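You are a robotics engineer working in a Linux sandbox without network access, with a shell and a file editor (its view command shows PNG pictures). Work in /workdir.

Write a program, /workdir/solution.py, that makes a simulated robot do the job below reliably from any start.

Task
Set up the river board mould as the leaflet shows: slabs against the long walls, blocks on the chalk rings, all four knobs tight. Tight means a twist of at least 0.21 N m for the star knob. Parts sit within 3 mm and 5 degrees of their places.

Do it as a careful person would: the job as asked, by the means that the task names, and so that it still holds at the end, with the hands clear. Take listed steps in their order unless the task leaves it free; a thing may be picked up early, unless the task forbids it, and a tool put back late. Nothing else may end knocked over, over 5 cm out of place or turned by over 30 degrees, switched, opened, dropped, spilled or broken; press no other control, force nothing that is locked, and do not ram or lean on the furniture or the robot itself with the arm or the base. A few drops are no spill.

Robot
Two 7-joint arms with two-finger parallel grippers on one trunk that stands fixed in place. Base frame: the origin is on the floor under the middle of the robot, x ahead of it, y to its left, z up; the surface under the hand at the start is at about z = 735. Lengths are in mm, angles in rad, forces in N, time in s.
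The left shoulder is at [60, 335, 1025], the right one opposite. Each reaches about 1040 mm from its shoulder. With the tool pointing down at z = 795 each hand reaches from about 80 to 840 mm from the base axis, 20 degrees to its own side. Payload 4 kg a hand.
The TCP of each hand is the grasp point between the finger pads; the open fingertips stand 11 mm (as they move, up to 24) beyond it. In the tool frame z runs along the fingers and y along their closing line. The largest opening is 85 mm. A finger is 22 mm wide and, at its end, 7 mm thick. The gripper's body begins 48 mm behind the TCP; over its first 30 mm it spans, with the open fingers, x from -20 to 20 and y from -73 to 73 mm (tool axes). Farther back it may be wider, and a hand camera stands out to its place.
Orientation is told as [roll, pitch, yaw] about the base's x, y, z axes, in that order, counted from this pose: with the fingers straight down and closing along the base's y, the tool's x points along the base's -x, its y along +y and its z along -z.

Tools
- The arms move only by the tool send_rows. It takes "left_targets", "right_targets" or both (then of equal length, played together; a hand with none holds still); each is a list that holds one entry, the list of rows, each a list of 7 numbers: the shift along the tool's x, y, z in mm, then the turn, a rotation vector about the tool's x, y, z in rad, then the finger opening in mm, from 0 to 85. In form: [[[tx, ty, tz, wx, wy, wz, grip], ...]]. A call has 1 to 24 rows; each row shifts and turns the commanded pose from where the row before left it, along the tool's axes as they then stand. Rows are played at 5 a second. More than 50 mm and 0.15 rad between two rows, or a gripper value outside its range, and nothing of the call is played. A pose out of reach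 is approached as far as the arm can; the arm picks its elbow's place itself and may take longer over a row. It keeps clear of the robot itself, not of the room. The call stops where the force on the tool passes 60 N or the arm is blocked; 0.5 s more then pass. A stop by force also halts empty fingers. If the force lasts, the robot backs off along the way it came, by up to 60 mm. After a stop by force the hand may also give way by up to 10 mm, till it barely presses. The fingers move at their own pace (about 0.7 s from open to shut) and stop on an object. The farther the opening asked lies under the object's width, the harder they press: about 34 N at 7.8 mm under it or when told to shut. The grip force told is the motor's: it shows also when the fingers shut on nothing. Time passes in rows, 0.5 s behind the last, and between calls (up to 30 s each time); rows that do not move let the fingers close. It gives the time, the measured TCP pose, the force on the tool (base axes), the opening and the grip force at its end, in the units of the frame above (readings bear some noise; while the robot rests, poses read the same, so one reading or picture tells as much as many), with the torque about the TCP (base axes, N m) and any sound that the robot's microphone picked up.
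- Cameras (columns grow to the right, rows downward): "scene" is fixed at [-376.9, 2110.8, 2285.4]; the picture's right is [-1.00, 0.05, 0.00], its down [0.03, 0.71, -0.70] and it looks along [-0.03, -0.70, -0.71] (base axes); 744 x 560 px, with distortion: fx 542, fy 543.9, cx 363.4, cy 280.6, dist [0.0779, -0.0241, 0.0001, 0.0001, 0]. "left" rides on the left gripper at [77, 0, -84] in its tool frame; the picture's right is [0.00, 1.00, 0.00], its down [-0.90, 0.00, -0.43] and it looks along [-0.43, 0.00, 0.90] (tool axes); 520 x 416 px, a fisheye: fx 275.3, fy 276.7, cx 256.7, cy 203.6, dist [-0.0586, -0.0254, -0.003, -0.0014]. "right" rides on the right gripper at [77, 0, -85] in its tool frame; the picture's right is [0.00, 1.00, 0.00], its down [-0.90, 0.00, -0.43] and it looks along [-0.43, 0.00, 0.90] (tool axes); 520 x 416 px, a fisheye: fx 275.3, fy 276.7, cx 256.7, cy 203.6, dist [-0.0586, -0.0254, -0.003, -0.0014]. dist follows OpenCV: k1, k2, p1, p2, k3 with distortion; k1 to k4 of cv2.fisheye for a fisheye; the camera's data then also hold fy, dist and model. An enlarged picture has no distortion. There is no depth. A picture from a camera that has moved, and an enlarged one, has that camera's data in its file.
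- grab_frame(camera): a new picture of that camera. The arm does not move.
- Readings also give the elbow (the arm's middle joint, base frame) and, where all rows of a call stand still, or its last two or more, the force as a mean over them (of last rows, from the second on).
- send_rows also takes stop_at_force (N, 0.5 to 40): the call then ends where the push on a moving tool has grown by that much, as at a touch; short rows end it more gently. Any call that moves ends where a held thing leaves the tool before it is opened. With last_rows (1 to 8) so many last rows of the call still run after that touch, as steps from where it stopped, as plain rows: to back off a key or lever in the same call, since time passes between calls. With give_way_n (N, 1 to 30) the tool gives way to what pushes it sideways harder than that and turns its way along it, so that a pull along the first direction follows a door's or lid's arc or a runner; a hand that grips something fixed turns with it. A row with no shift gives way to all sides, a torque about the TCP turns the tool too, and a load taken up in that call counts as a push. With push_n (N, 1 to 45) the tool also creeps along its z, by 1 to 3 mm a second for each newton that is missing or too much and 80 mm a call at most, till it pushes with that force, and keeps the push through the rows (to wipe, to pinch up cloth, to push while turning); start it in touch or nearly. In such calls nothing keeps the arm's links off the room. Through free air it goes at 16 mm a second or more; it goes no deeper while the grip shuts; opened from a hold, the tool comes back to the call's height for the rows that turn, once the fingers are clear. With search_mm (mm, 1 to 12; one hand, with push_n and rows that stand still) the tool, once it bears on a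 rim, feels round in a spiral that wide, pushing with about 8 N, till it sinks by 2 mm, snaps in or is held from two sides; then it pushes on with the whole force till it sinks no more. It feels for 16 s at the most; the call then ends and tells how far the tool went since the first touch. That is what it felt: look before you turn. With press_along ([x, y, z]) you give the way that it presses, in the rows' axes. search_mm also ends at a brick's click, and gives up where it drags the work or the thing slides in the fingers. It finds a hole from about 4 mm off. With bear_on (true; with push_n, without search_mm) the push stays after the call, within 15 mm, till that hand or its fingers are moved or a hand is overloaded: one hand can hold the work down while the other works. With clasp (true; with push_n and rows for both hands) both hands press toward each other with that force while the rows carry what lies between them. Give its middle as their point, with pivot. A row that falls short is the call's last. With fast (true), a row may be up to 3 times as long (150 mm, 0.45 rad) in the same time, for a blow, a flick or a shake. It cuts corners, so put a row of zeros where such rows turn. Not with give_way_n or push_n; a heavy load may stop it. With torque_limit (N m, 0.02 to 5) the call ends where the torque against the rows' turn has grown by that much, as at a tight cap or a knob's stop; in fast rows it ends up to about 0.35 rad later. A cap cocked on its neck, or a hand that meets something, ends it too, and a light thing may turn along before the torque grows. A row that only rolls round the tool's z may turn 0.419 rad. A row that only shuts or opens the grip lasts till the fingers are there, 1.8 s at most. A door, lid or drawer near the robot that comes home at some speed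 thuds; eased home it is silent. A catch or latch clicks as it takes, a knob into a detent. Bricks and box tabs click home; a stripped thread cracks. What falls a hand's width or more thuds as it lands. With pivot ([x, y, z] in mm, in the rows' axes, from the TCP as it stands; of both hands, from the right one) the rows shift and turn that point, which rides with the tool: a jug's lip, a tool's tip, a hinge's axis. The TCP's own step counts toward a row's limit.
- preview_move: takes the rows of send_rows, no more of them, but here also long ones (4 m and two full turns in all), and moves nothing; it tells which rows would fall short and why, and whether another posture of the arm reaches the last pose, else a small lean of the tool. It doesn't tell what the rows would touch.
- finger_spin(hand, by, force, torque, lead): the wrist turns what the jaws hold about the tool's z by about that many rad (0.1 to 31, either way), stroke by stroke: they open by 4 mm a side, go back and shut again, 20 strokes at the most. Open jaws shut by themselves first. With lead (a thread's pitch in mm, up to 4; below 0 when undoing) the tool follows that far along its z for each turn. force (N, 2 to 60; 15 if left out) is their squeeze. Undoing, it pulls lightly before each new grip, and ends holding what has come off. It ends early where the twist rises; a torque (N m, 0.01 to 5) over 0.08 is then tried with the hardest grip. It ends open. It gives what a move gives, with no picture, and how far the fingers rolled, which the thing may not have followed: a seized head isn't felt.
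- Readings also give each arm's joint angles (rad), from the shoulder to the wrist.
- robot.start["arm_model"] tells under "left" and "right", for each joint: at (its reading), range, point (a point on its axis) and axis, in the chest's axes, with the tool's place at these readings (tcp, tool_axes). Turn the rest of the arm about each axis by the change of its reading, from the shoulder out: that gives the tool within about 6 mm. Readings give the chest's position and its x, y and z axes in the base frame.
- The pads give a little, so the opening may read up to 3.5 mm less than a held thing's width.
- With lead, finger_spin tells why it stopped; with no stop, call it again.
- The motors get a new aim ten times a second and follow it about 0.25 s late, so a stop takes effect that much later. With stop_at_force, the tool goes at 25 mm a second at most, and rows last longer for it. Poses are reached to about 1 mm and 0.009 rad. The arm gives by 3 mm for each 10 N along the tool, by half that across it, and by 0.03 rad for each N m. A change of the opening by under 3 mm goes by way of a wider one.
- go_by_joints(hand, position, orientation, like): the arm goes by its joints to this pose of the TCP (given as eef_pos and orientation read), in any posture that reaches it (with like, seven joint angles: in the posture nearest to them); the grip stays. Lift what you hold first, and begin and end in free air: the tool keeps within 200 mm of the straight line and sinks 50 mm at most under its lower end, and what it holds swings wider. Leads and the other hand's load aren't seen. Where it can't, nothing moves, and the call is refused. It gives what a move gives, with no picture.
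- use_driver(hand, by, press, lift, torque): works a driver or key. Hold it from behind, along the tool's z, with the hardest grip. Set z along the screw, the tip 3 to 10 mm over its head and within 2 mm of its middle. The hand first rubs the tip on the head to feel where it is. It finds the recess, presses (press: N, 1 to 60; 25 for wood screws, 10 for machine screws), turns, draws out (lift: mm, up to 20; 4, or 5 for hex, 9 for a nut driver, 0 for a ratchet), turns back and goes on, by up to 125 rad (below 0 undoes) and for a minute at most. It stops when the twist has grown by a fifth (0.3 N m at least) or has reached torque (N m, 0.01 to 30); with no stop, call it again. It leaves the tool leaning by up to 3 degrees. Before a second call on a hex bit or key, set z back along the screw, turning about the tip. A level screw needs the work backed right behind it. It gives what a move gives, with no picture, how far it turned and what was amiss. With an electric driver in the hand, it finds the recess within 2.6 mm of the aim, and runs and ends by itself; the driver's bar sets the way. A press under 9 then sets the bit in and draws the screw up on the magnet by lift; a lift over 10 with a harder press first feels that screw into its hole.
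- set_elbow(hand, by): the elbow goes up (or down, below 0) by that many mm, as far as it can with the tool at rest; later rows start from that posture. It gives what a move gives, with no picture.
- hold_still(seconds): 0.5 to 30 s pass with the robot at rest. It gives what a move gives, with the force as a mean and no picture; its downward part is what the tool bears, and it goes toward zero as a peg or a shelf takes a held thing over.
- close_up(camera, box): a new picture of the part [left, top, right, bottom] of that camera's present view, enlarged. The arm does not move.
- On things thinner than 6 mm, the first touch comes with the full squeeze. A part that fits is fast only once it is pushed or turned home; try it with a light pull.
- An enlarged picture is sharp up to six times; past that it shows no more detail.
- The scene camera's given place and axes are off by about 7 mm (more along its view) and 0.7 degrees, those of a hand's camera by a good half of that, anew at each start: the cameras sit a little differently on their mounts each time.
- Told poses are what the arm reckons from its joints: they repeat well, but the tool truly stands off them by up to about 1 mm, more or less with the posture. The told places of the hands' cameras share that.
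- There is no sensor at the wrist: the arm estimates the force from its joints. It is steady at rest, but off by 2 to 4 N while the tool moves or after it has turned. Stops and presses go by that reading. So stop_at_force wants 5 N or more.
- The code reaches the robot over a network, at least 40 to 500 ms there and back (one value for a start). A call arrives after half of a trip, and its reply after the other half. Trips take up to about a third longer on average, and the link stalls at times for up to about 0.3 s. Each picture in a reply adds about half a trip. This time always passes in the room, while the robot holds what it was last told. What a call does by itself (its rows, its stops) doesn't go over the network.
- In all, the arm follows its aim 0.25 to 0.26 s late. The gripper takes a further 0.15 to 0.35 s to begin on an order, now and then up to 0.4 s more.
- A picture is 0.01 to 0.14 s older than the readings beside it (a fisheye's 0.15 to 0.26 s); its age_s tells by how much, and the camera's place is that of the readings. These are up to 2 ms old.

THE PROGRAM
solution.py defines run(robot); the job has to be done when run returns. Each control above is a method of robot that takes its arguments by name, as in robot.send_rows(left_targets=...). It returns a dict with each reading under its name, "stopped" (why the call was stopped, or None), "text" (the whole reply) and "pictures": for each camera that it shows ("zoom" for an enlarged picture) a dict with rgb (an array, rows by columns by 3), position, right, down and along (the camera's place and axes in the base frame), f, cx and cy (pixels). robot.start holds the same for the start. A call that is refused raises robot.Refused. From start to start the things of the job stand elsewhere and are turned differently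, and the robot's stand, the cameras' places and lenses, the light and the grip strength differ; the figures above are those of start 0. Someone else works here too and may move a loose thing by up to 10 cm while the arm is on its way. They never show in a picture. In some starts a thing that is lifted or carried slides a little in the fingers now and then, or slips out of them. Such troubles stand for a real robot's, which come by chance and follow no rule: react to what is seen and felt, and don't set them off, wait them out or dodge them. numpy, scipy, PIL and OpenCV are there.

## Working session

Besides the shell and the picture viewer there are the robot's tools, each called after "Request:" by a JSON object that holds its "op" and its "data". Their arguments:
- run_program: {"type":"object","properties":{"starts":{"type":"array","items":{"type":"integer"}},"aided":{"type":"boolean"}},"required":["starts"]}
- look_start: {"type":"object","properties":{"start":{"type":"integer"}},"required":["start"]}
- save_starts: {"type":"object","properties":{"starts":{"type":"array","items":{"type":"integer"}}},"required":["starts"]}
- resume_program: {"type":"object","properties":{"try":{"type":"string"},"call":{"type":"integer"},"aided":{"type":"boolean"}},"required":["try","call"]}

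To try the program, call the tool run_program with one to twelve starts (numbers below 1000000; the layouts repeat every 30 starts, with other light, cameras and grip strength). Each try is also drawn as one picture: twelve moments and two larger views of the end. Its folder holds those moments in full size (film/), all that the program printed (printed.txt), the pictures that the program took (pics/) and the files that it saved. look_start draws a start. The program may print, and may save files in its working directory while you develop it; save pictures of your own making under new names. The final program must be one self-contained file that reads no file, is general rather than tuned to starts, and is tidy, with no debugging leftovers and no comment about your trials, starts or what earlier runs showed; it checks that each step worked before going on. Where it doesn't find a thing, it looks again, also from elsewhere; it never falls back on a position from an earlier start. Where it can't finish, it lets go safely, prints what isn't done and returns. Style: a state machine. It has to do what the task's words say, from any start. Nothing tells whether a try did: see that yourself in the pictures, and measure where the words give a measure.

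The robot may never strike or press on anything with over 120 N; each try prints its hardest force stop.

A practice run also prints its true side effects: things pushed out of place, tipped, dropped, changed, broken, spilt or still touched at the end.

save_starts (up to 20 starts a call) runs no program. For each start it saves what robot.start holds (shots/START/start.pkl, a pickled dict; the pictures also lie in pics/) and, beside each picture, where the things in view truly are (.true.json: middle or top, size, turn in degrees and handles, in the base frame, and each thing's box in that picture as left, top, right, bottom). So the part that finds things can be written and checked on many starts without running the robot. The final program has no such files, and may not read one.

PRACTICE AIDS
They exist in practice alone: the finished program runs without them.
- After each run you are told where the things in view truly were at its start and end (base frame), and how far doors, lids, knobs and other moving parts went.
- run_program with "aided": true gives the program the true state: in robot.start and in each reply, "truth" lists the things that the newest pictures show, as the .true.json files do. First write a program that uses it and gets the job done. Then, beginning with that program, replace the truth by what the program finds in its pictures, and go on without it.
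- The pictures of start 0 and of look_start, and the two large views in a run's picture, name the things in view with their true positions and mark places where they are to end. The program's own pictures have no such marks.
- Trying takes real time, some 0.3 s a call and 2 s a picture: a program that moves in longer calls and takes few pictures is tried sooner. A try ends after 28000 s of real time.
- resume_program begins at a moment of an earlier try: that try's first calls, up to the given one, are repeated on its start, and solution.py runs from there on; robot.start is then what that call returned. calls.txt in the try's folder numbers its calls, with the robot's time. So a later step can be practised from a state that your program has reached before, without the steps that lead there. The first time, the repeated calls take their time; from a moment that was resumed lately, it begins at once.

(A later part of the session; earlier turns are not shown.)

```bash
cd /workdir/src; cat g_bench.py h_plan.py
```

```text
# ---------------------------------------------------------------- what stands on the table

class Part:
    """One part of the kit, and how well the pictures bear it out. Its slot is None as long as it lies loose."""

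    def __init__(self, kind, pose, rating=1.0):
        self.kind, self.pose, self.rating = kind, pose, rating
        self.slot, self.look, self.screwing, self.moved_aside = None, None, None, False

    @property
    def place(self):
        return self.pose[:3, 3]

    @property
    def tilt(self):
        return angle_between(self.pose[:3, 2], EZ)

    def nearest_way(self, target):
        """The target, turned so that the part, which looks the same that way, need turn the least."""
        if self.kind.round:
            return frame(target[:3, 3], swing(self.pose[:3, 2], target[:3, 2]) @ self.pose[:3, :3])
        return max(spun(target, *self.kind.spins), key=lambda way: way[:3, 0] @ self.pose[:3, 0])

    def sits_at(self, target):
        distance, angle = apart(self.pose, self.nearest_way(target))
        return distance < {BLOCK: 1.8, LEVEL: 1.7}.get(self.kind, 2.7) and angle < 4.0


class Relief:
    """The height of all that stands on the table, on a millimetre grid, also widened by 1 to 7 mm."""

    CORNER, SHAPE = np.array([50, -850]), (1100, 1700)

    def __init__(self, patches, clouds):
        heights = np.full(self.SHAPE, TABLE_Z * 10, np.uint16)
        for outline in sorted(patches, key=lambda outline: outline[0, 2]):
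            cv2.fillConvexPoly(heights, np.int32(np.round(outline[:, :2] - self.CORNER)[:, ::-1]), int(outline[0, 2] * 10))
        for cloud in clouds:
            np.maximum.at(heights, self.cells(cloud), np.uint16(cloud[:, 2] * 10))
        self.widened = [cv2.morphologyEx(heights, cv2.MORPH_CLOSE, np.ones((3, 3), np.uint8))]
        for margin in range(7):
            shape = cv2.MORPH_RECT if margin % 2 else cv2.MORPH_CROSS
            self.widened.append(cv2.dilate(self.widened[-1], cv2.getStructuringElement(shape, (3, 3))))

    def cells(self, points):
        return tuple(np.clip(np.round(points[:, :2] - self.CORNER).astype(int), 0, np.subtract(self.SHAPE, 1)).T)

    def under(self, points, margin=0):
        return self.widened[margin][self.cells(points)] / 10

    def room(self, tool, gap):
        """How many mm the gripper could be off to a side at this pose before it meets something; -1 if it does."""
        points = carry(tool, gripper_points(round(gap)))
        points = points[points[:, 2] - 0.8 < self.under(points, 7)]
        for margin in range(8):
            if (points[:, 2] - 0.8 < self.under(points, margin)).any():
                return margin - 1
        return 7


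class Bench:
    """The plate, the board under it, the parts, and the other things that the hands must keep clear of."""

    def __init__(self, plate):
        self.plate, self.board, self.parts, self.clutter = plate, None, [], []

    def loose(self, kind=None):
        return [part for part in self.parts if kind in (None, part.kind) and part.slot is None]

    def seated(self, kind=None):
        return [part for part in self.parts if kind in (None, part.kind) and part.slot]

    def open_slots(self):
        filled = [part.slot for part in self.parts]
        return [slot for slot in LEAFLET if slot not in filled]

    def guides(self, kind):
        """The parts in the mould that set the place of a part of this kind."""
        return self.seated({SHORT_WALL: LONG_WALL, SLAB: LONG_WALL, BLOCK: SLAB}[kind]) if kind in (SHORT_WALL, SLAB, BLOCK) else []

    def target(self, slot):
        """The pose for a slot, as the plate and the parts in the mould stand now."""
        pose, guides = self.plate @ slot.pose, self.guides(slot.kind)

        def nearest(part, *points):
            return min(carry(part.pose, points), key=lambda point: size(point - pose[:3, 3]))

        if slot.kind is BLOCK and guides:
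            slab = min(guides, key=lambda part: size(part.place - pose[:3, 3]))
            pose[:2, 3] += 0.6 * (nearest(slab, (STUD_Y, RING_Y, 0), (-STUD_Y, RING_Y, 0)) - pose[:3, 3])[:2]
        if slot.kind is SHORT_WALL and len(guides) == 2:
            a, b = (nearest(wall, (GROOVE_Y, 0, 0), (-GROOVE_Y, 0, 0)) for wall in guides)
            pose = frame([*(a + b)[:2] / 2, pose[2, 3]], about(EZ, wrapped(heading(a - b), 180)))
        return pose

    def goals(self, kind):
        return [(slot, self.target(slot)) for slot in self.open_slots() if slot.kind is kind]

    def blockers(self, *without):
        return [placed([part.kind.box], part.pose)[0] for part in self.parts if part not in without]

    def relief(self, *without):
        patches = [outline_at(self.plate, PLATE_OUTLINE), outline_at(self.board, BOARD_OUTLINE)]
        patches += [outline_at(self.plate, circle(3, x, y, 8), STUD_HEIGHT) for x, y in STUDS]
        patches += [outline_at(self.plate, rectangle(112 + 0.5 * z, 450, -230, 190), z - 24) for z in range(0, 300, 10)]
        return Relief(patches + self.clutter, [carry(part.pose, part.kind.cloud) for part in self.parts if part not in without])

    def move_plate(self, pose):
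        for part in self.parts:
            if part.slot:
                part.pose = pose @ inverse(self.plate) @ part.pose
        self.plate = pose

    def measure_plate(self, views):
        """Fit the plate, with the walls that are on it, anew. False if it is not where it was."""
        edges = np.vstack([plate_edges()] + [moved_edges(LONG_WALL.edges, inverse(self.plate) @ wall.pose, 0.3)
                                             for wall in self.seated(LONG_WALL)])
        near, far = (fit_pose(edges, self.plate, views, reaches, stiffness([play, play, 0.01], [0.01, 0.01, play / 2]), self.blockers())
                     for play, reaches in ((1.5, (2.0, 1.5, 1.0)), (8.0, (8, 6, 4, 2.5, 1.5, 1.0))))
        pose, quality = far if far[1] > near[1] + 0.05 else near
        if quality > 0.35:
            self.move_plate(pose)
        return quality > 0.35

    def refresh(self, part, views):
        """Fit a part anew that lies level and has hardly moved."""
        prior = stiffness([0.7, 0.7, 0.02], [0.02, 0.02, 0.5])
        pose, quality = fit_pose(part.kind.edges, part.pose, views, (2.0, 1.5, 1.0), prior, self.blockers(part))
        if quality > 0.35:
            part.pose = pose

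    def fit_gripped(self, part, tool, view):
        """Fit a part on which the pads have just shut, and keep how its edges show, to tell later if it has slid."""
        blockers, part.look = self.blockers(part), None
        pose, rating = best_fit(part.kind, [part.pose], [view], blockers, stiffness([0.3, 2, 0.1], [1, 0.1, 1.5], tool[:3, :3]), 3.0)
        if rating > 0.5:
            part.pose, part.look = pose, edges_as_seen(part.kind.edges, pose, view, blockers)

    def fit_held(self, part, tool, views):
        """Fit a part between the pads. They let it slide, and swing about their line, but mostly it stays as it was."""
        blockers, axes, spin = self.blockers(part), tool[:3, :3], 5 if part.kind is KNOB else 0.7
        steady = best_fit(part.kind, [part.pose], views, blockers, stiffness([0.8, 1, 0.15], [0.5, 0.15, spin], axes), 2.5, part.look)
        starts = [tool @ frame([0, 0, drop], about(EY, swung)) @ inverse(tool) @ part.pose
                  for drop, swung in itertools.product((0, 5), (0, -8, 8) if steady[1] > 0.7 else (0, -8, 8, -18, 18, -30, 30))]
        slid = best_fit(part.kind, starts, views, blockers, stiffness([5, 1, 5], [0.5, 8, spin], axes), 4.0, part.look)
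        distance, angle = apart(steady[0], slid[0])
        clearly = slid[1] > steady[1] + 0.04 and (distance > 1.2 or angle > (4 if part.kind.round else 1.2))
        pose, rating = slid if clearly else steady
        if rating < 0.4:
            raise Setback(f"the {part.kind.name} does not show in the fingers")
        part.pose, part.rating = pose, rating

    def map_surroundings(self, views):
        """Find the board, and the large blue things beside it: cloths, one of them in a tub."""
        chart = Chart(views, self.plate[:2, 3] - (330, 700), self.plate[:2, 3] + (330, 700), 5.0)
        layers, seen = chart.layers([is_pine(*view.tint) for view in views], BOARD_Z)
        boards = chart.patches((layers * seen).sum(0) / np.maximum(seen.sum(0), 1), *np.ptp(BOARD_OUTLINE, axis=0), 0.2, 18)
        if not boards:
            raise Setback("the board was not found")
        _, xy, yaw = boards[0]
        self.board = slide_onto(rim(BOARD_OUTLINE, 0, 1, 10), [frame([*xy, BOARD_Z], about(EZ, yaw))], views, 8)[0]
        self.clutter = []
        for pose, length, width in regions(chart, chart.coloured(is_blue, CLOTH_Z), 5000):
            starts = [frame([*(pose[:2, 3] + shift), TUB_Z], about(EZ, heading(self.board[:3, 0]) + yaw))
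                      for shift in itertools.product(range(-44, 45, 22), repeat=2) for yaw in (0, 90)]
            tub, quality = slide_onto(tub_edges(), starts, best_views(views, shifted(pose, TUB_Z * EZ)[:3, 3] * [1, 0.8, 1], 4), 14)
            self.clutter.append(outline_at(tub, tub_outline(TUB_LENGTH + 2, TUB_WIDTH + 2), 2) if quality > 0.42 else
                                outline_at(pose, rectangle(-length / 2, length / 2, -width / 2, width / 2), CLOTH_Z))

    def floors(self, points, *without):
        """The height of what lies under each of the points: the table, the board, the plate or a slab in the mould."""
        heights = np.full(len(points), TABLE_Z)
        slabs = [(rectangle(-100, 100, SLAB_BACK, 16), slab.pose @ frame(SLAB.height / 2 * EZ))
                 for slab in self.seated(SLAB) if slab not in without]
        for outline, top in [(BOARD_OUTLINE, self.board), (PLATE_OUTLINE, self.plate)] + slabs:
            local = carry(inverse(top), points)[:, :2]
            heights[((local > outline.min(0) + 1) & (local < outline.max(0) - 1)).all(1)] = top[2, 3]
        return heights

    def is_free(self, kind, pose, *without, sunk=4.0):
        """Whether a part could lie here: not in the clutter, on the leaflet, in the board or in another part."""
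        x, y, _ = carry(inverse(self.plate), pose[:3, 3])
        if x > 112 and -230 < y < 190 or pose[2, 3] > PLATE_Z + 80:
            return False
        if any(cv2.pointPolygonTest(np.float32(outline[:, :2]), tuple(pose[:2, 3]), True) > -10 for outline in self.clutter):
            return False
        points = carry(pose, kind.cloud[::len(kind.cloud) // 300] * 0.8)
        return (points[:, 2] + sunk < self.floors(points, *without)).mean() < 0.02 and all(
            (np.abs(carry(inverse(middle), points)) < half).all(1).mean() < 0.15 for middle, half in self.blockers(*without))

    def locate(self, kind, guess, views, *without):
        """Fit a part near a guess: lying flat, unless it fits clearly better leaning or tipped over."""
        blockers = self.blockers(*without) + [box_between([*BOARD_OUTLINE[0], -20], [*BOARD_OUTLINE[2], -1], self.board)]
        foot = np.r_[guess[:2, 3], self.floors(guess[None, :3, 3], *without)]
        level = frame(foot + kind.height / 2 * EZ, about(EZ, heading(guess[:3, 0])))
        flat = best_fit(kind, upright_starts(kind, level), views, blockers, LEVEL_PLAY)
        starts = upright_starts(kind, guess) + (tipped_starts(kind, foot) if kind.round and flat[1] < 0.55 else [])
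        free = best_fit(kind, starts, views, blockers, stiffness([8, 8, 3], 10))
        slightly = angle_between(free[0][:3, 2], EZ) < (30 if kind.round else 3.5) and abs(free[0][2, 3] - level[2, 3]) < 7
        lies_flat = flat[1] > free[1] - (0.25 if slightly else 0.1) and self.is_free(kind, flat[0], *without)
        pose, rating = flat if lies_flat else free
        return grooves_sorted(kind, pose, views), rating

    def find(self, kind, chart):
        """Add the parts of a kind that are missing, as far as the chart's views show them."""
        places = []
        for guess in guesses(kind, chart):
            if self.is_free(kind, guess, sunk=10) and all(size(guess[:2, 3] - other[:2, 3]) > 14 for other in places):
                places.append(guess)
        found = [self.locate(kind, guess, best_views(chart.views, guess[:3, 3], 4)) for guess in places[:self.missing(kind) + 5]]
        for pose, rating in sorted(found, key=lambda fit: -fit[1]):
            if self.missing(kind) and rating > 0.4 and self.is_free(kind, pose, sunk=8):
                self.parts.append(Part(kind, pose, rating))

    def missing(self, kind):
        """How many more parts of a kind to look for. Shadows can pass for knobs, so doubtful ones don't count."""
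        return KIT[kind] - sum(part.kind is kind and (kind is not KNOB or part.rating > 0.52) for part in self.parts)


LEVEL_PLAY = stiffness([8.0, 8.0, 0.02], [0.02, 0.02, 10.0])


def outline_at(pose, outline, z=0.0):
    return np.c_[carry(pose, np.c_[outline, np.zeros(len(outline))])[:, :2], np.full(len(outline), pose[2, 3] + z)]


def moved_edges(edges, pose, weight):
    turned = (edges[:, :15].reshape(-1, 5, 3) @ pose[:3, :3].T).reshape(-1, 15)
    return np.hstack([turned[:, :3] + pose[:3, 3], turned[:, 3:], edges[:, 15:] * [1, 1, weight]])


# ---------------------------------------------------------------- planning how a part is held and moved

SAFE_Z = 850.0
SLAB_STANDOFF = 17.5
PAD_BITE = 6.0


class Hold:
    """A way to hold a part across its width: this far from its middle, leaning about the line of closing."""

    def __init__(self, kind, flip, offset, lean, depth):
        low, high = kind.span(offset)
        self.lean, self.width = lean, high - low
        corner = PAD_BITE * math.cos(math.radians(lean)) + 11 * abs(math.sin(math.radians(lean)))
        height = max(kind.height / 2 - depth + PAD_BITE, 2 + corner - kind.height / 2)
        pinch = frame([offset, (low + high) / 2, height], about(EZ, flip) @ about(EY, lean) @ TOOL_DOWN)
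        self.pose = pinch @ frame((PAD_BITE - tip_reach(self.width)) * EZ)
        self.cost = 25 * (offset / kind.length) ** 2 + abs(lean) / 25 + (lean / 30) ** 2 + 0.5 * (depth < kind.depths[0])


@functools.lru_cache(None)
def holds(kind):
    if kind.round:
        return [Hold(kind, 0, 0, lean, kind.depths[0]) for lean in (-20, -10, 0, 10, 15, 20, 30, 45, 60)]
    offsets = np.linspace(-1, 1, 13) * min(kind.length / 2 - 10, 90)
    return [Hold(kind, *choice) for choice in itertools.product((0, 180), offsets, (-20, -10, 0, 10, 20, 30, 40), kind.depths)]


def lifted(tool, kind, pose):
    """The tool's pose when it holds the part that was at this pose high enough to carry it."""
    return shifted(tool, max(0.0, SAFE_Z - carry(pose, kind.hull)[:, 2].min()) * EZ)


def with_tips_at(tool, gap, height):
    """The tool's pose, raised if need be until no part of the gripper is under a height."""
    return shifted(tool, max(0.0, height - carry(tool, gripper_points(round(gap)))[:, 2].min()) * EZ)


def top_of(part):
    return carry(part.pose, part.kind.hull)[:, 2].max()


def cramp(play, wanted):
    """The cost of having fewer mm of play than wanted."""
    return 0.35 * max(0.0, wanted - play) ** 2 if play > 0 else math.inf


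class Strokes:
    """The angles between which an arm can turn a knob that stands at a pose; it turns from high to low."""

    def __init__(self, arm, hold, pose):
        self.arm, self.hold = arm, hold
        angles = arm.middle_yaw(pose @ hold.pose) + np.arange(-150, 151, 10)
        easy = [(angle, arm.strain(self.tool(pose[:3, 3], angle)) < 1.6) for angle in angles]
        runs = [[angle for angle, _ in run] for able, run in itertools.groupby(easy, lambda entry: entry[1]) if able]
        self.low, *_, self.high = max(runs + [[0.0]], key=len) * 2
        self.cost = 400 / (self.high - self.low) if self.high - self.low >= 100 else math.inf

    def tool(self, place, angle):
        return frame(place, about(EZ, angle)) @ self.hold.pose


Drop = collections.namedtuple("Drop", "cost slot target tool opening strokes")
Plan = collections.namedtuple("Plan", "cost arm part hold held tool opening drop")
NO_DROP = Drop(math.inf, *[None] * 5)


def landing(slot, target):
    """Where a part is let go. A slab stays a finger's thickness off its wall."""
    return target @ frame(SLAB_STANDOFF * EY) if slot and slot.kind is SLAB else target


def plan_drop(arm, kind, hold, goals, relief):
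    """The cheapest way to put a part, held like this, at one of the goals (slot or None, pose)."""
    options = []
    for slot, target in goals:
        target, strokes = landing(slot, target), None
        ways = spun(target, *kind.spins)
        if slot and hold.lean > 30 + 10 * (not kind.round):
            continue
        if slot and kind is KNOB:
            strokes = Strokes(arm, hold, shifted(target, 35 * EZ))
            ways = [frame(target[:3, 3], about(EZ, strokes.high))]
        for way in ways:
            tool = way @ hold.pose
            cost = strokes.cost if strokes else arm.strain(tool) + arm.strain(lifted(tool, kind, way))
            options.append(Drop(cost + 0.001 * size(arm.to_wrist(tool)), slot, target, tool, None, strokes))
    best = NO_DROP
    for option in sorted(options, key=lambda option: option.cost):
        if option.cost >= best.cost:
            break
        room = relief.room(option.tool, hold.width)
        opening = hold.width + 2 * np.clip(room - 1, 2, 6)
        best = min(best, option._replace(cost=option.cost + cramp(room, 4), opening=opening), key=lambda drop: drop.cost)
    return best


def plan_move(bench, arms, parts, goals, skews=(0,)):
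    """The cheapest way for one of the arms to take one of the parts, all of a kind, to one of the goals, or None."""
    kind, emptied = parts[0].kind, bench.relief(*parts)
    around = functools.cache(bench.relief)
    drops = functools.cache(lambda arm, hold: plan_drop(arm, kind, hold, goals, emptied))
    options = []
    for part, hold, spin, skew in itertools.product(parts, holds(kind), kind.spins, skews):
        tool = part.pose @ frame(rot=about(EZ, spin) @ about(EX, skew)) @ hold.pose
        if tool[2, 2] < -0.7 and abs(tool[2, 1]) < (0.14 if part.tilt > 30 else 0.45):
            cost = hold.cost + (skew / 6) ** 2 + 4 * (1 + tool[2, 2]) + 20 * max(0.0, 0.52 - part.rating)
            cost += 0.8 * (kind is KNOB and spin % 60 > 0)
            held = inverse(hold.pose) @ frame(rot=about(EZ, -spin))
            for arm in arms:
                distance, angle = apart(arm.tool, tool)
                strain = arm.strain(tool) + arm.strain(lifted(tool, kind, part.pose))
                options.append(Plan(cost + strain + distance / 1000 + angle / 500, arm, part, hold, held, tool, None, None))
    best = Plan(math.inf, *[None] * 7)
    for option in sorted(options, key=lambda option: option.cost):
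        if option.cost >= best.cost:
            break
        drop = drops(option.arm, option.hold)
        if option.cost + drop.cost < best.cost:
            width = option.hold.width
            play, spare = max((min(spare, around(option.part).room(option.tool, width + 2 * spare) + 0.5), spare)
                              for spare in (8, 6, 4, 3, 2, 1))
            option = option._replace(cost=option.cost + drop.cost + cramp(play, 5), opening=width + 2 * spare, drop=drop)
            best = min(best, option, key=lambda plan: plan.cost)
    if best.part is None and len(skews) == 1 and not kind.round:
        return plan_move(bench, arms, parts, goals, (-10, -6, 6, 10))
    return best if best.part else None


def free_spots(bench, part, count=5):
    """Poses on the board where a part can stand with room for the fingers all round it, handiest first."""
    kind, relief = part.kind, bench.relief(part)
    half = np.array([kind.length / 2 + (24 if kind.round else 4), kind.width / 2 + 24])
    footprint = np.c_[np.mgrid[-1:1:41j, -1:1:15j].reshape(2, -1).T * half, np.zeros(41 * 15)]
    spots = []
    for x, y, yaw in itertools.product(range(-140, 141, 10), range(-340, 341, 10), (0,) if kind.round else (0, 90)):
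        pose = bench.board @ frame([x, y, kind.height / 2], about(EZ, yaw))
        if relief.under(carry(pose, footprint), 3).max() < BOARD_Z + 1 and relief.under(carry(pose, kind.hull)).min() > BOARD_Z - 1:
            spots.append(pose)
    chosen = []
    for pose in sorted(spots, key=lambda pose: size(pose[:2, 3] - (450, 0))):
        if len(chosen) < count and all(apart(pose, other)[0] > 70 or apart(pose, other)[1] > 45 for other in chosen):
            chosen.append(pose)
    return chosen


def plan_detour(bench, arms, part, goals):
    """A move of a part to a free spot from which it can go on to one of the goals, if there are any; or None."""
    plans = []
    for spot in free_spots(bench, part):
        plan = plan_move(bench, arms, [part], [(None, spot)])
        if plan and goals:
            lying, part.pose = part.pose, spot
            onward = plan_move(bench, arms, [part], goals)
            part.pose = lying
            plan = onward and plan._replace(cost=plan.cost + onward.cost)
        if plan:
            plans.append(plan)
    return min(plans, key=lambda plan: plan.cost, default=None)


def plan_next(bench, arms, parts):
    """The best move for one of the parts: straight to a place in the mould or, where that is hard, to a free spot."""
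    goals = bench.goals(parts[0].kind)
    upright = [part for part in parts if part.tilt < 30]
    direct = plan_move(bench, arms, upright, goals) if upright else None
    if direct and (direct.cost < 7.5 or direct.part.moved_aside):
        return direct
    plans = [plan_detour(bench, arms, part, goals) for part in parts]
    return min(filter(None, plans + [direct]), key=lambda plan: plan.cost, default=None)


def over_part(plan):
    """The tool's pose before a grasp: backed off upward, square to the line of closing."""
    way = unit(EZ - plan.tool[2, 1] * plan.tool[:3, 1])
    rise = with_tips_at(plan.tool, plan.opening, max(top_of(plan.part) + 15, 812))[2, 3] - plan.tool[2, 3]
    return shifted(plan.tool, way * rise / way[2])


def squared(pose, tool, held):
    """A part's pose once the pads have shut on it and turned it square to them, as it is meant to be held."""
    actual = inverse(tool) @ pose
    swung = turn_of(actual[:3, :3] @ held[:3, :3].T)[1]
    return tool @ frame([actual[0, 3], held[1, 3], actual[2, 3]], turn(swung * EY) @ held[:3, :3])


def stands_off(slab, target):
    """Whether a slab lies in the mould, short of its wall."""
    x, y, z = carry(inverse(target), slab.place)
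    return abs(x) < 3 and -1 < y < 24 and abs(z) < 3 and apart(slab.pose, target)[1] < 10


Clamp = collections.namedtuple("Clamp", "cost arm start opening end width")


def plan_clamp(bench, arms, slab, slot):
    """How to reach round a slab and its wall and draw the slab home by closing the fingers; or None."""
    target, relief, options = bench.target(slot), bench.relief(), []
    wall_back = SLAB_BACK - LONG_WALL.width
    for arm, offset, lean, flip in itertools.product(arms, (-26, -32, -40), (0, 10, -10, 20), (0, 180)):
        live = SLAB.span(offset)[1]
        inner = carry(inverse(target) @ slab.pose, [offset, live, 0])[1] + 3
        opening, width = min(85.0, inner - wall_back + 4), live - wall_back
        start, end = (target @ frame([offset, y, SLAB.height / 2 - 5], about(EZ, flip) @ about(EY, lean) @ TOOL_DOWN)
                      @ frame(-tip_reach(opening) * EZ) for y in (inner - opening / 2, live - width / 2))
        room = relief.room(start, opening)
        cost = arm.strain(end) + arm.strain(shifted(start, 70 * EZ)) + abs(lean) / 20 + sum(apart(arm.tool, start)) / 300
        if room >= 0 and cost < math.inf:
            options.append(Clamp(cost + max(0, 2 - room), arm, start, opening, end, width))
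    return min(options, key=lambda option: option.cost, default=None)


def route(arm, goal, relief, load):
    """Waypoints that take the gripper, and the points of its load, over everything to a goal."""
    points = np.vstack([gripper_points(round(arm.gap))[::5], load])

    def over(pose, height):
        return shifted(pose, max(0.0, height - carry(pose, points)[:, 2].min()) * EZ)

    def faults(waypoints):
        poses = arm.path(waypoints, 46.0)[len(arm.path(waypoints[:1], 46.0)):len(arm.path(waypoints[:-1], 46.0))]
        touching = [(cloud[:, 2] < relief.under(cloud, 7) + 5).any() for cloud in (carry(pose, points) for pose in poses)]
        return sum(touching) + sum(arm.strain(pose) == math.inf for pose in poses)

    routes = []
    for height in (SAFE_Z, SAFE_Z + 35, SAFE_Z + 70):
        up, down = over(arm.aim, height), over(goal, height)
        hubs = [frame([450, np.clip(pose[1, 3], -200, 200), max(up[2, 3], down[2, 3])], pose[:3, :3]) for pose in (up, down)]
        for waypoints in ([up, down, goal], [up, *hubs, down, goal]):
            routes.append((faults(waypoints), waypoints))
            if not routes[-1][0]:
                return waypoints
    return min(routes, key=lambda entry: entry[0])[1]
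```

```bash
cd /workdir/src; cat h_screw.py; cat i_job.py | head -230
```

```text
# ---------------------------------------------------------------- turning a knob

KNOB_FLATS, KNOB_TIPS, KNOB_OPENING, KNOB_PITCH = 27.6, 31.9, 41.0, 1.0
FULL_SQUEEZE_AT = 7.8
RUNNING_GRIP, TIGHTENING_GRIP = 9.0, 21.0


class Screwing:
    """A knob on its stud, and the strokes of the hand that turns it. Angles fall as it is done up."""

    def __init__(self, arm, strokes, knob, seat):
        self.arm, self.strokes, self.knob = arm, strokes, knob
        self.angle, self.turned, self.times_tight = self.hand_angle(strokes.high - 130), 0.0, 0
        self.note(seat)

    def note(self, seat):
        """Take over the knob's pose as it was last measured."""
        self.seat = seat[:3, 3]
        self.flats, self.height = heading(self.knob.pose[:3, 0]), self.knob.place[2] - self.seat[2]

    def hand_angle(self, near):
        return near + wrapped(heading((self.arm.tool @ inverse(self.strokes.hold.pose))[:3, 0]) - near)

    def tool(self, angle, height):
        return self.strokes.tool(self.seat + max(height, 0.0) * EZ, angle)

    def sweep(self, to, carrying, **options):
        """Turn the hand to an angle; with the knob in its fingers it follows the thread down."""
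        count = math.ceil(abs(to - self.angle) / (8.3 if self.strokes.hold.lean else 17.0 if carrying else 23.5))
        sunk = carrying * KNOB_PITCH * (self.angle - to) / 360
        through = self.arm.play([self.tool(self.angle + u * (to - self.angle), self.height - u * sunk)
                                 for u in np.linspace(0, 1, count + 1)], **options)
        if not through:
            to = self.hand_angle((self.angle + to) / 2)
        if carrying:
            self.turned += self.angle - to
            self.height -= KNOB_PITCH * (self.angle - to) / 360
            self.flats = to + np.interp(self.arm.gap, [KNOB_FLATS + 0.8, KNOB_FLATS + 2.4, KNOB_TIPS], [0, 15, 30])
            self.knob.pose = frame(self.seat + max(self.height, 0.0) * EZ, about(EZ, self.flats))
        self.angle = to
        return through

    def take_hold(self, force):
        """Open, go back to the start of a stroke and shut on two flats of the star with a force."""
        arm = self.arm
        arm.grip(KNOB_OPENING)
        if not self.sweep(self.strokes.high - (self.strokes.high - self.flats) % 60, False):
            raise Setback("the open fingers met something at a knob")
        if apart(arm.tool, arm.aim)[0] > 1.3:
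            arm.settle(arm.aim)
        arm.grip(KNOB_FLATS - FULL_SQUEEZE_AT * min(1.0, force / arm.strength))
        if not KNOB_FLATS - 1.5 < arm.gap < KNOB_TIPS + 1.5:
            raise Setback("the fingers did not close on the knob")

    def stroke(self):
        """One light stroke. False if the knob did not keep up with the fingers."""
        self.take_hold(RUNNING_GRIP)
        gap, room = self.arm.gap, self.angle - self.strokes.low
        through = self.sweep(self.angle - room + (room - 30) % 60, True, torque_limit=0.3)
        return through and abs(self.arm.gap - gap) < 0.9

    def forces_fingers_apart(self):
        """Turn in small steps with a firm grip. True once the star, held by its flats, rides the fingers open."""
        self.take_hold(TIGHTENING_GRIP)
        on_flats = False
        for _ in range(int(min(130, self.angle - self.strokes.low) // 8)):
            on_flats |= self.arm.gap < KNOB_FLATS + 1.0
            self.sweep(self.angle - 8, True)
            if on_flats and self.arm.gap > KNOB_FLATS + 1.4:
                return True
        return False


# ---------------------------------------------------------------- the job, as a state machine

State = enum.Enum("State", "FIND_PLATE CALIBRATE SURVEY CHOOSE SEARCH APPROACH GRASP CARRY ALIGN INSERT START_THREAD "
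                           "REGRIP SPIN TIGHTEN RELEASE SLIDE CHECK INSPECT RECOVER SET_DOWN FINISH DONE")

# Where the left hand looks from: x and y from the plate's middle, height and yaw. The right hand mirrors them.
PLATE_STATIONS = [(-20, 0, 915, 40), (-50, 0, 930, 160), (-20, 0, 915, 270)]
TABLE_STATIONS = [(-200, 70, 960, 20), (-170, 200, 970, 270), (30, 300, 970, 270), (30, 330, 970, 90), (-150, 380, 970, 90)]

MOST_SETBACKS = 30


class Job:
    """Each state has a method of its name, which does that step, checks it and gives the next state."""

    def __init__(self, robot):
        self.robot = robot
        self.arms = [Arm(robot, side) for side in ("left", "right")]
        self.views = [View(robot.start["pictures"][arm.side], arm) for arm in self.arms]
        self.arm = self.bench = self.plan = self.part = self.held = None
        self.setbacks = 0
        self.tries = collections.Counter()

    def step(self, state):
        try:
            return getattr(self, state.name.lower())()
        except (Setback, self.robot.Refused) as trouble:
            print(f"{state.name}: {trouble}")
            self.setbacks += 1
            if state is State.FINISH:
                return State.DONE
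            return State.RECOVER if self.setbacks < MOST_SETBACKS else State.FINISH

    # ------------------------------------------------------------ getting about

    def travel(self, arm, goal, **options):
        """Take a hand, with what it holds, over everything to a pose."""
        arm.raise_elbow()
        if self.bench is None or self.bench.board is None:
            arm.go(goal, **options)
        elif self.held is None or arm is not self.arm:
            arm.go(*route(arm, goal, self.bench.relief(), np.zeros((0, 3))), **options)
        else:
            arm.go(*route(arm, goal, self.bench.relief(self.part), carry(self.held, self.part.kind.hull)), **options)

    def park(self, arm):
        goal = pointing_down([480, 470 * arm.sign, 1000], 90 * arm.sign)
        if apart(arm.tool, goal)[0] > 20:
            self.travel(arm, goal)

    def use(self, arm):
        for other in self.arms:
            if other is not arm:
                self.park(other)
        self.arm = arm

    def rise(self, height=SAFE_Z):
        """Take the fingertips straight up to a height."""
        self.arm.go(with_tips_at(self.arm.aim, self.arm.gap, height), step=16, rest=2)

    def look_from(self, place, yaw):
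        """A picture from above a place, or from as near to it as the arm gets with ease."""
        arm, home = self.arm, np.array([420, 200 * self.arm.sign, place[2]])
        poses = [pointing_down(place + share * (home - place), yaw) for share in np.linspace(0, 1, 16)]
        arm.opening = 85.0
        self.travel(arm, next((pose for pose in poses if arm.strain(pose) < 1), poses[-1]), rest=2)
        return arm.look()

    def look_from_station(self, x, y, z, yaw):
        middle = carry(self.bench.plate, PLATE_MIDDLE)
        return self.look_from(np.array([middle[0] + x, middle[1] + y * self.arm.sign, z]), yaw * self.arm.sign)

    def look_at(self, part):
        return self.arm.look(part.place, 40) if part.kind.round else self.arm.look()

    # ------------------------------------------------------------ finding things

    def find_plate(self):
        plate = None if self.tries["plate"] else spot_plate(self.views)
        self.tries["plate"] += 1
        if plate is None:
            self.views = []
            for arm in self.arms:
                self.use(arm)
                self.views += [self.look_from(np.array([x, 120 * arm.sign, 1020]), yaw * arm.sign)
                               for x, yaw in ((420, 0), (520, 60 + 30 * (self.tries["plate"] % 3)))]
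            plate = spot_plate(self.views)
        if plate is None:
            raise Setback("the plate was not found")
        self.bench = Bench(plate)
        return State.CALIBRATE

    def calibrate(self):
        """Learn from the plate how each camera sits on its hand and how it shows colours, and look over the table."""
        bench, self.views = self.bench, []
        for arm in self.arms:
            self.use(arm)
            wide, near = [], []
            for station in PLATE_STATIONS:
                wide.append(self.look_from_station(*station))
                near.append(arm.look(carry(bench.plate, 20 * EZ), 110))
            plate, quality = fit_camera(arm, bench.plate, wide + near)
            if quality < 0.6:
                self.bench = None
                raise Setback("the plate did not show clearly")
            bench.plate = plate
            self.views += wide + [self.look_from_station(*station) for station in TABLE_STATIONS]
        return self.take_stock()

    def survey(self):
        """Look over the whole table again."""
        self.views = []
        for arm in sorted(self.arms, key=lambda arm: arm is not self.arm):
            self.use(arm)
            sway = 25 * (self.tries["survey"] % 3 - 1)
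            self.views += [self.look_from_station(x, y + sway, z, yaw + sway / 2) for x, y, z, yaw in PLATE_STATIONS + TABLE_STATIONS]
        self.tries["survey"] += 1
        self.bench.measure_plate(best_views(self.views, self.bench.plate[:3, 3]))
        return self.take_stock()

    def take_stock(self):
        bench = self.bench
        bench.map_surroundings(self.views)
        bench.parts = bench.seated()
        chart = Chart(self.views, bench.plate[:2, 3] - (265, 540), bench.plate[:2, 3] + (200, 560), 3.0)
        for kind in KIT:
            bench.find(kind, chart)
        return State.CHOOSE

    def search(self):
        """Look round the place where a part was lost."""
        kind, place = self.part.kind, self.part.place
        views = [self.look_from(np.r_[place[:2] + 40 * about(EZ, yaw)[:2, 0], 960], yaw)
                 for yaw in self.arm.sign * np.array([60, 170, 280])]
        self.views = views + self.views
        self.bench.find(kind, Chart(views, place[:2] - 220, place[:2] + 220, 2.5))
        return State.CHOOSE

    # ------------------------------------------------------------ choosing and fetching a part

    def choose(self):
        """Pick the next step of the leaflet, the part for it and the hand."""
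        bench, slots = self.bench, self.bench.open_slots()
        rounds = 1 if bench.goals(KNOB) else 2
        slack = [knob for knob in bench.seated(KNOB) if knob.screwing.times_tight < rounds]
        if slack:
            self.part = min(slack, key=lambda knob: knob.screwing.arm is not self.arm)
            self.tries[self.part.slot] += 1
            return State.REGRIP if self.tries[self.part.slot] < 5 else State.FINISH
        if not slots:
            return State.INSPECT
        kind = slots[0].kind
        self.tries[kind] += 1
        if self.tries[kind] > 3 * KIT[kind] + 6:
            return State.FINISH
        parts = bench.loose(kind)
        if not parts:
            return State.SURVEY if self.tries["survey"] < 4 else State.FINISH
        for part, slot in itertools.product(parts, slots):
            if slot.kind is SLAB is kind and stands_off(part, bench.target(slot)):
                self.part = part
                return State.SLIDE
        self.plan = plan_next(bench, self.arms, parts)
        if self.plan is None:
            raise Setback(f"no hand can get at a {kind.name}")
        self.part = self.plan.part
        return State.APPROACH

    def approach(self):
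        """Go over the part and see where it lies now."""
        bench, part = self.bench, self.part
        self.use(self.plan.arm)
        for _ in range(3):
            self.arm.opening = self.plan.opening
            above = over_part(self.plan)
            self.travel(self.arm, above, rest=2)
            if not self.relocate(part, self.look_at(part)):
                bench.parts.remove(part)
                return State.SEARCH
            drop = self.plan.drop
            self.plan = plan_move(bench, [self.arm], [part], bench.goals(part.kind) if drop.slot else [(None, drop.target)])
            if self.plan is None:
                return State.CHOOSE
            distance, angle = apart(over_part(self.plan), above)
            if distance < 20 and angle < 20:
                return State.GRASP
        return State.CHOOSE

    def relocate(self, part, view):
        """Fit a part anew in a fresh picture, and in the earlier ones too if it has not moved. False if it is gone."""
        bench = self.bench
        pose, rating = bench.locate(part.kind, part.pose, [view], part)
        if rating > 0.4 and part.tilt > 1 and size(pose[:3, 3] - part.place) < 5:
            pose = bench.locate(part.kind, pose, [view] + best_views(self.views, part.place, 3), part)[0]
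        if rating > 0.4:
            part.pose, part.rating = pose, rating
        return rating > 0.4

    def grasp(self):
        arm, plan, part = self.arm, self.plan, self.part
        arm.opening = plan.opening
        arm.settle(over_part(plan))
        arm.move(plan.tool, step=5, stop_at_force=10)
        if apart(arm.tool, plan.tool)[0] > 3:
            raise Setback(f"a finger met something beside a {self.part.kind.name}")
        arm.grip(plan.hold.width - 12)
        if not self.grips():
            raise Setback(f"the fingers did not close on a {self.part.kind.name}")
        part.pose = squared(part.pose, arm.tool, plan.held)
        if not part.kind.round:
            self.bench.fit_gripped(part, arm.tool, arm.look())
        arm.strength, self.held = arm.squeeze, inverse(arm.tool) @ part.pose
        arm.go(shifted(arm.aim, 30 * EZ), step=10)
        return State.CARRY

    def grips(self):
        """Whether the fingers stand as they would on the part."""
        spare = self.arm.gap - self.plan.hold.width
        return -3.5 < spare < (5.5 if self.part.kind is KNOB else 2.5) and self.arm.squeeze > 5

    def carry(self):
        drop = self.plan.drop
        self.travel(self.arm, lifted(drop.tool, self.part.kind, drop.tool @ self.held), rest=2)
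        if not self.grips():
            raise Setback(f"a {self.part.kind.name} slipped out")
        return State.ALIGN

    # ------------------------------------------------------------ putting it in place

    def align(self):
```

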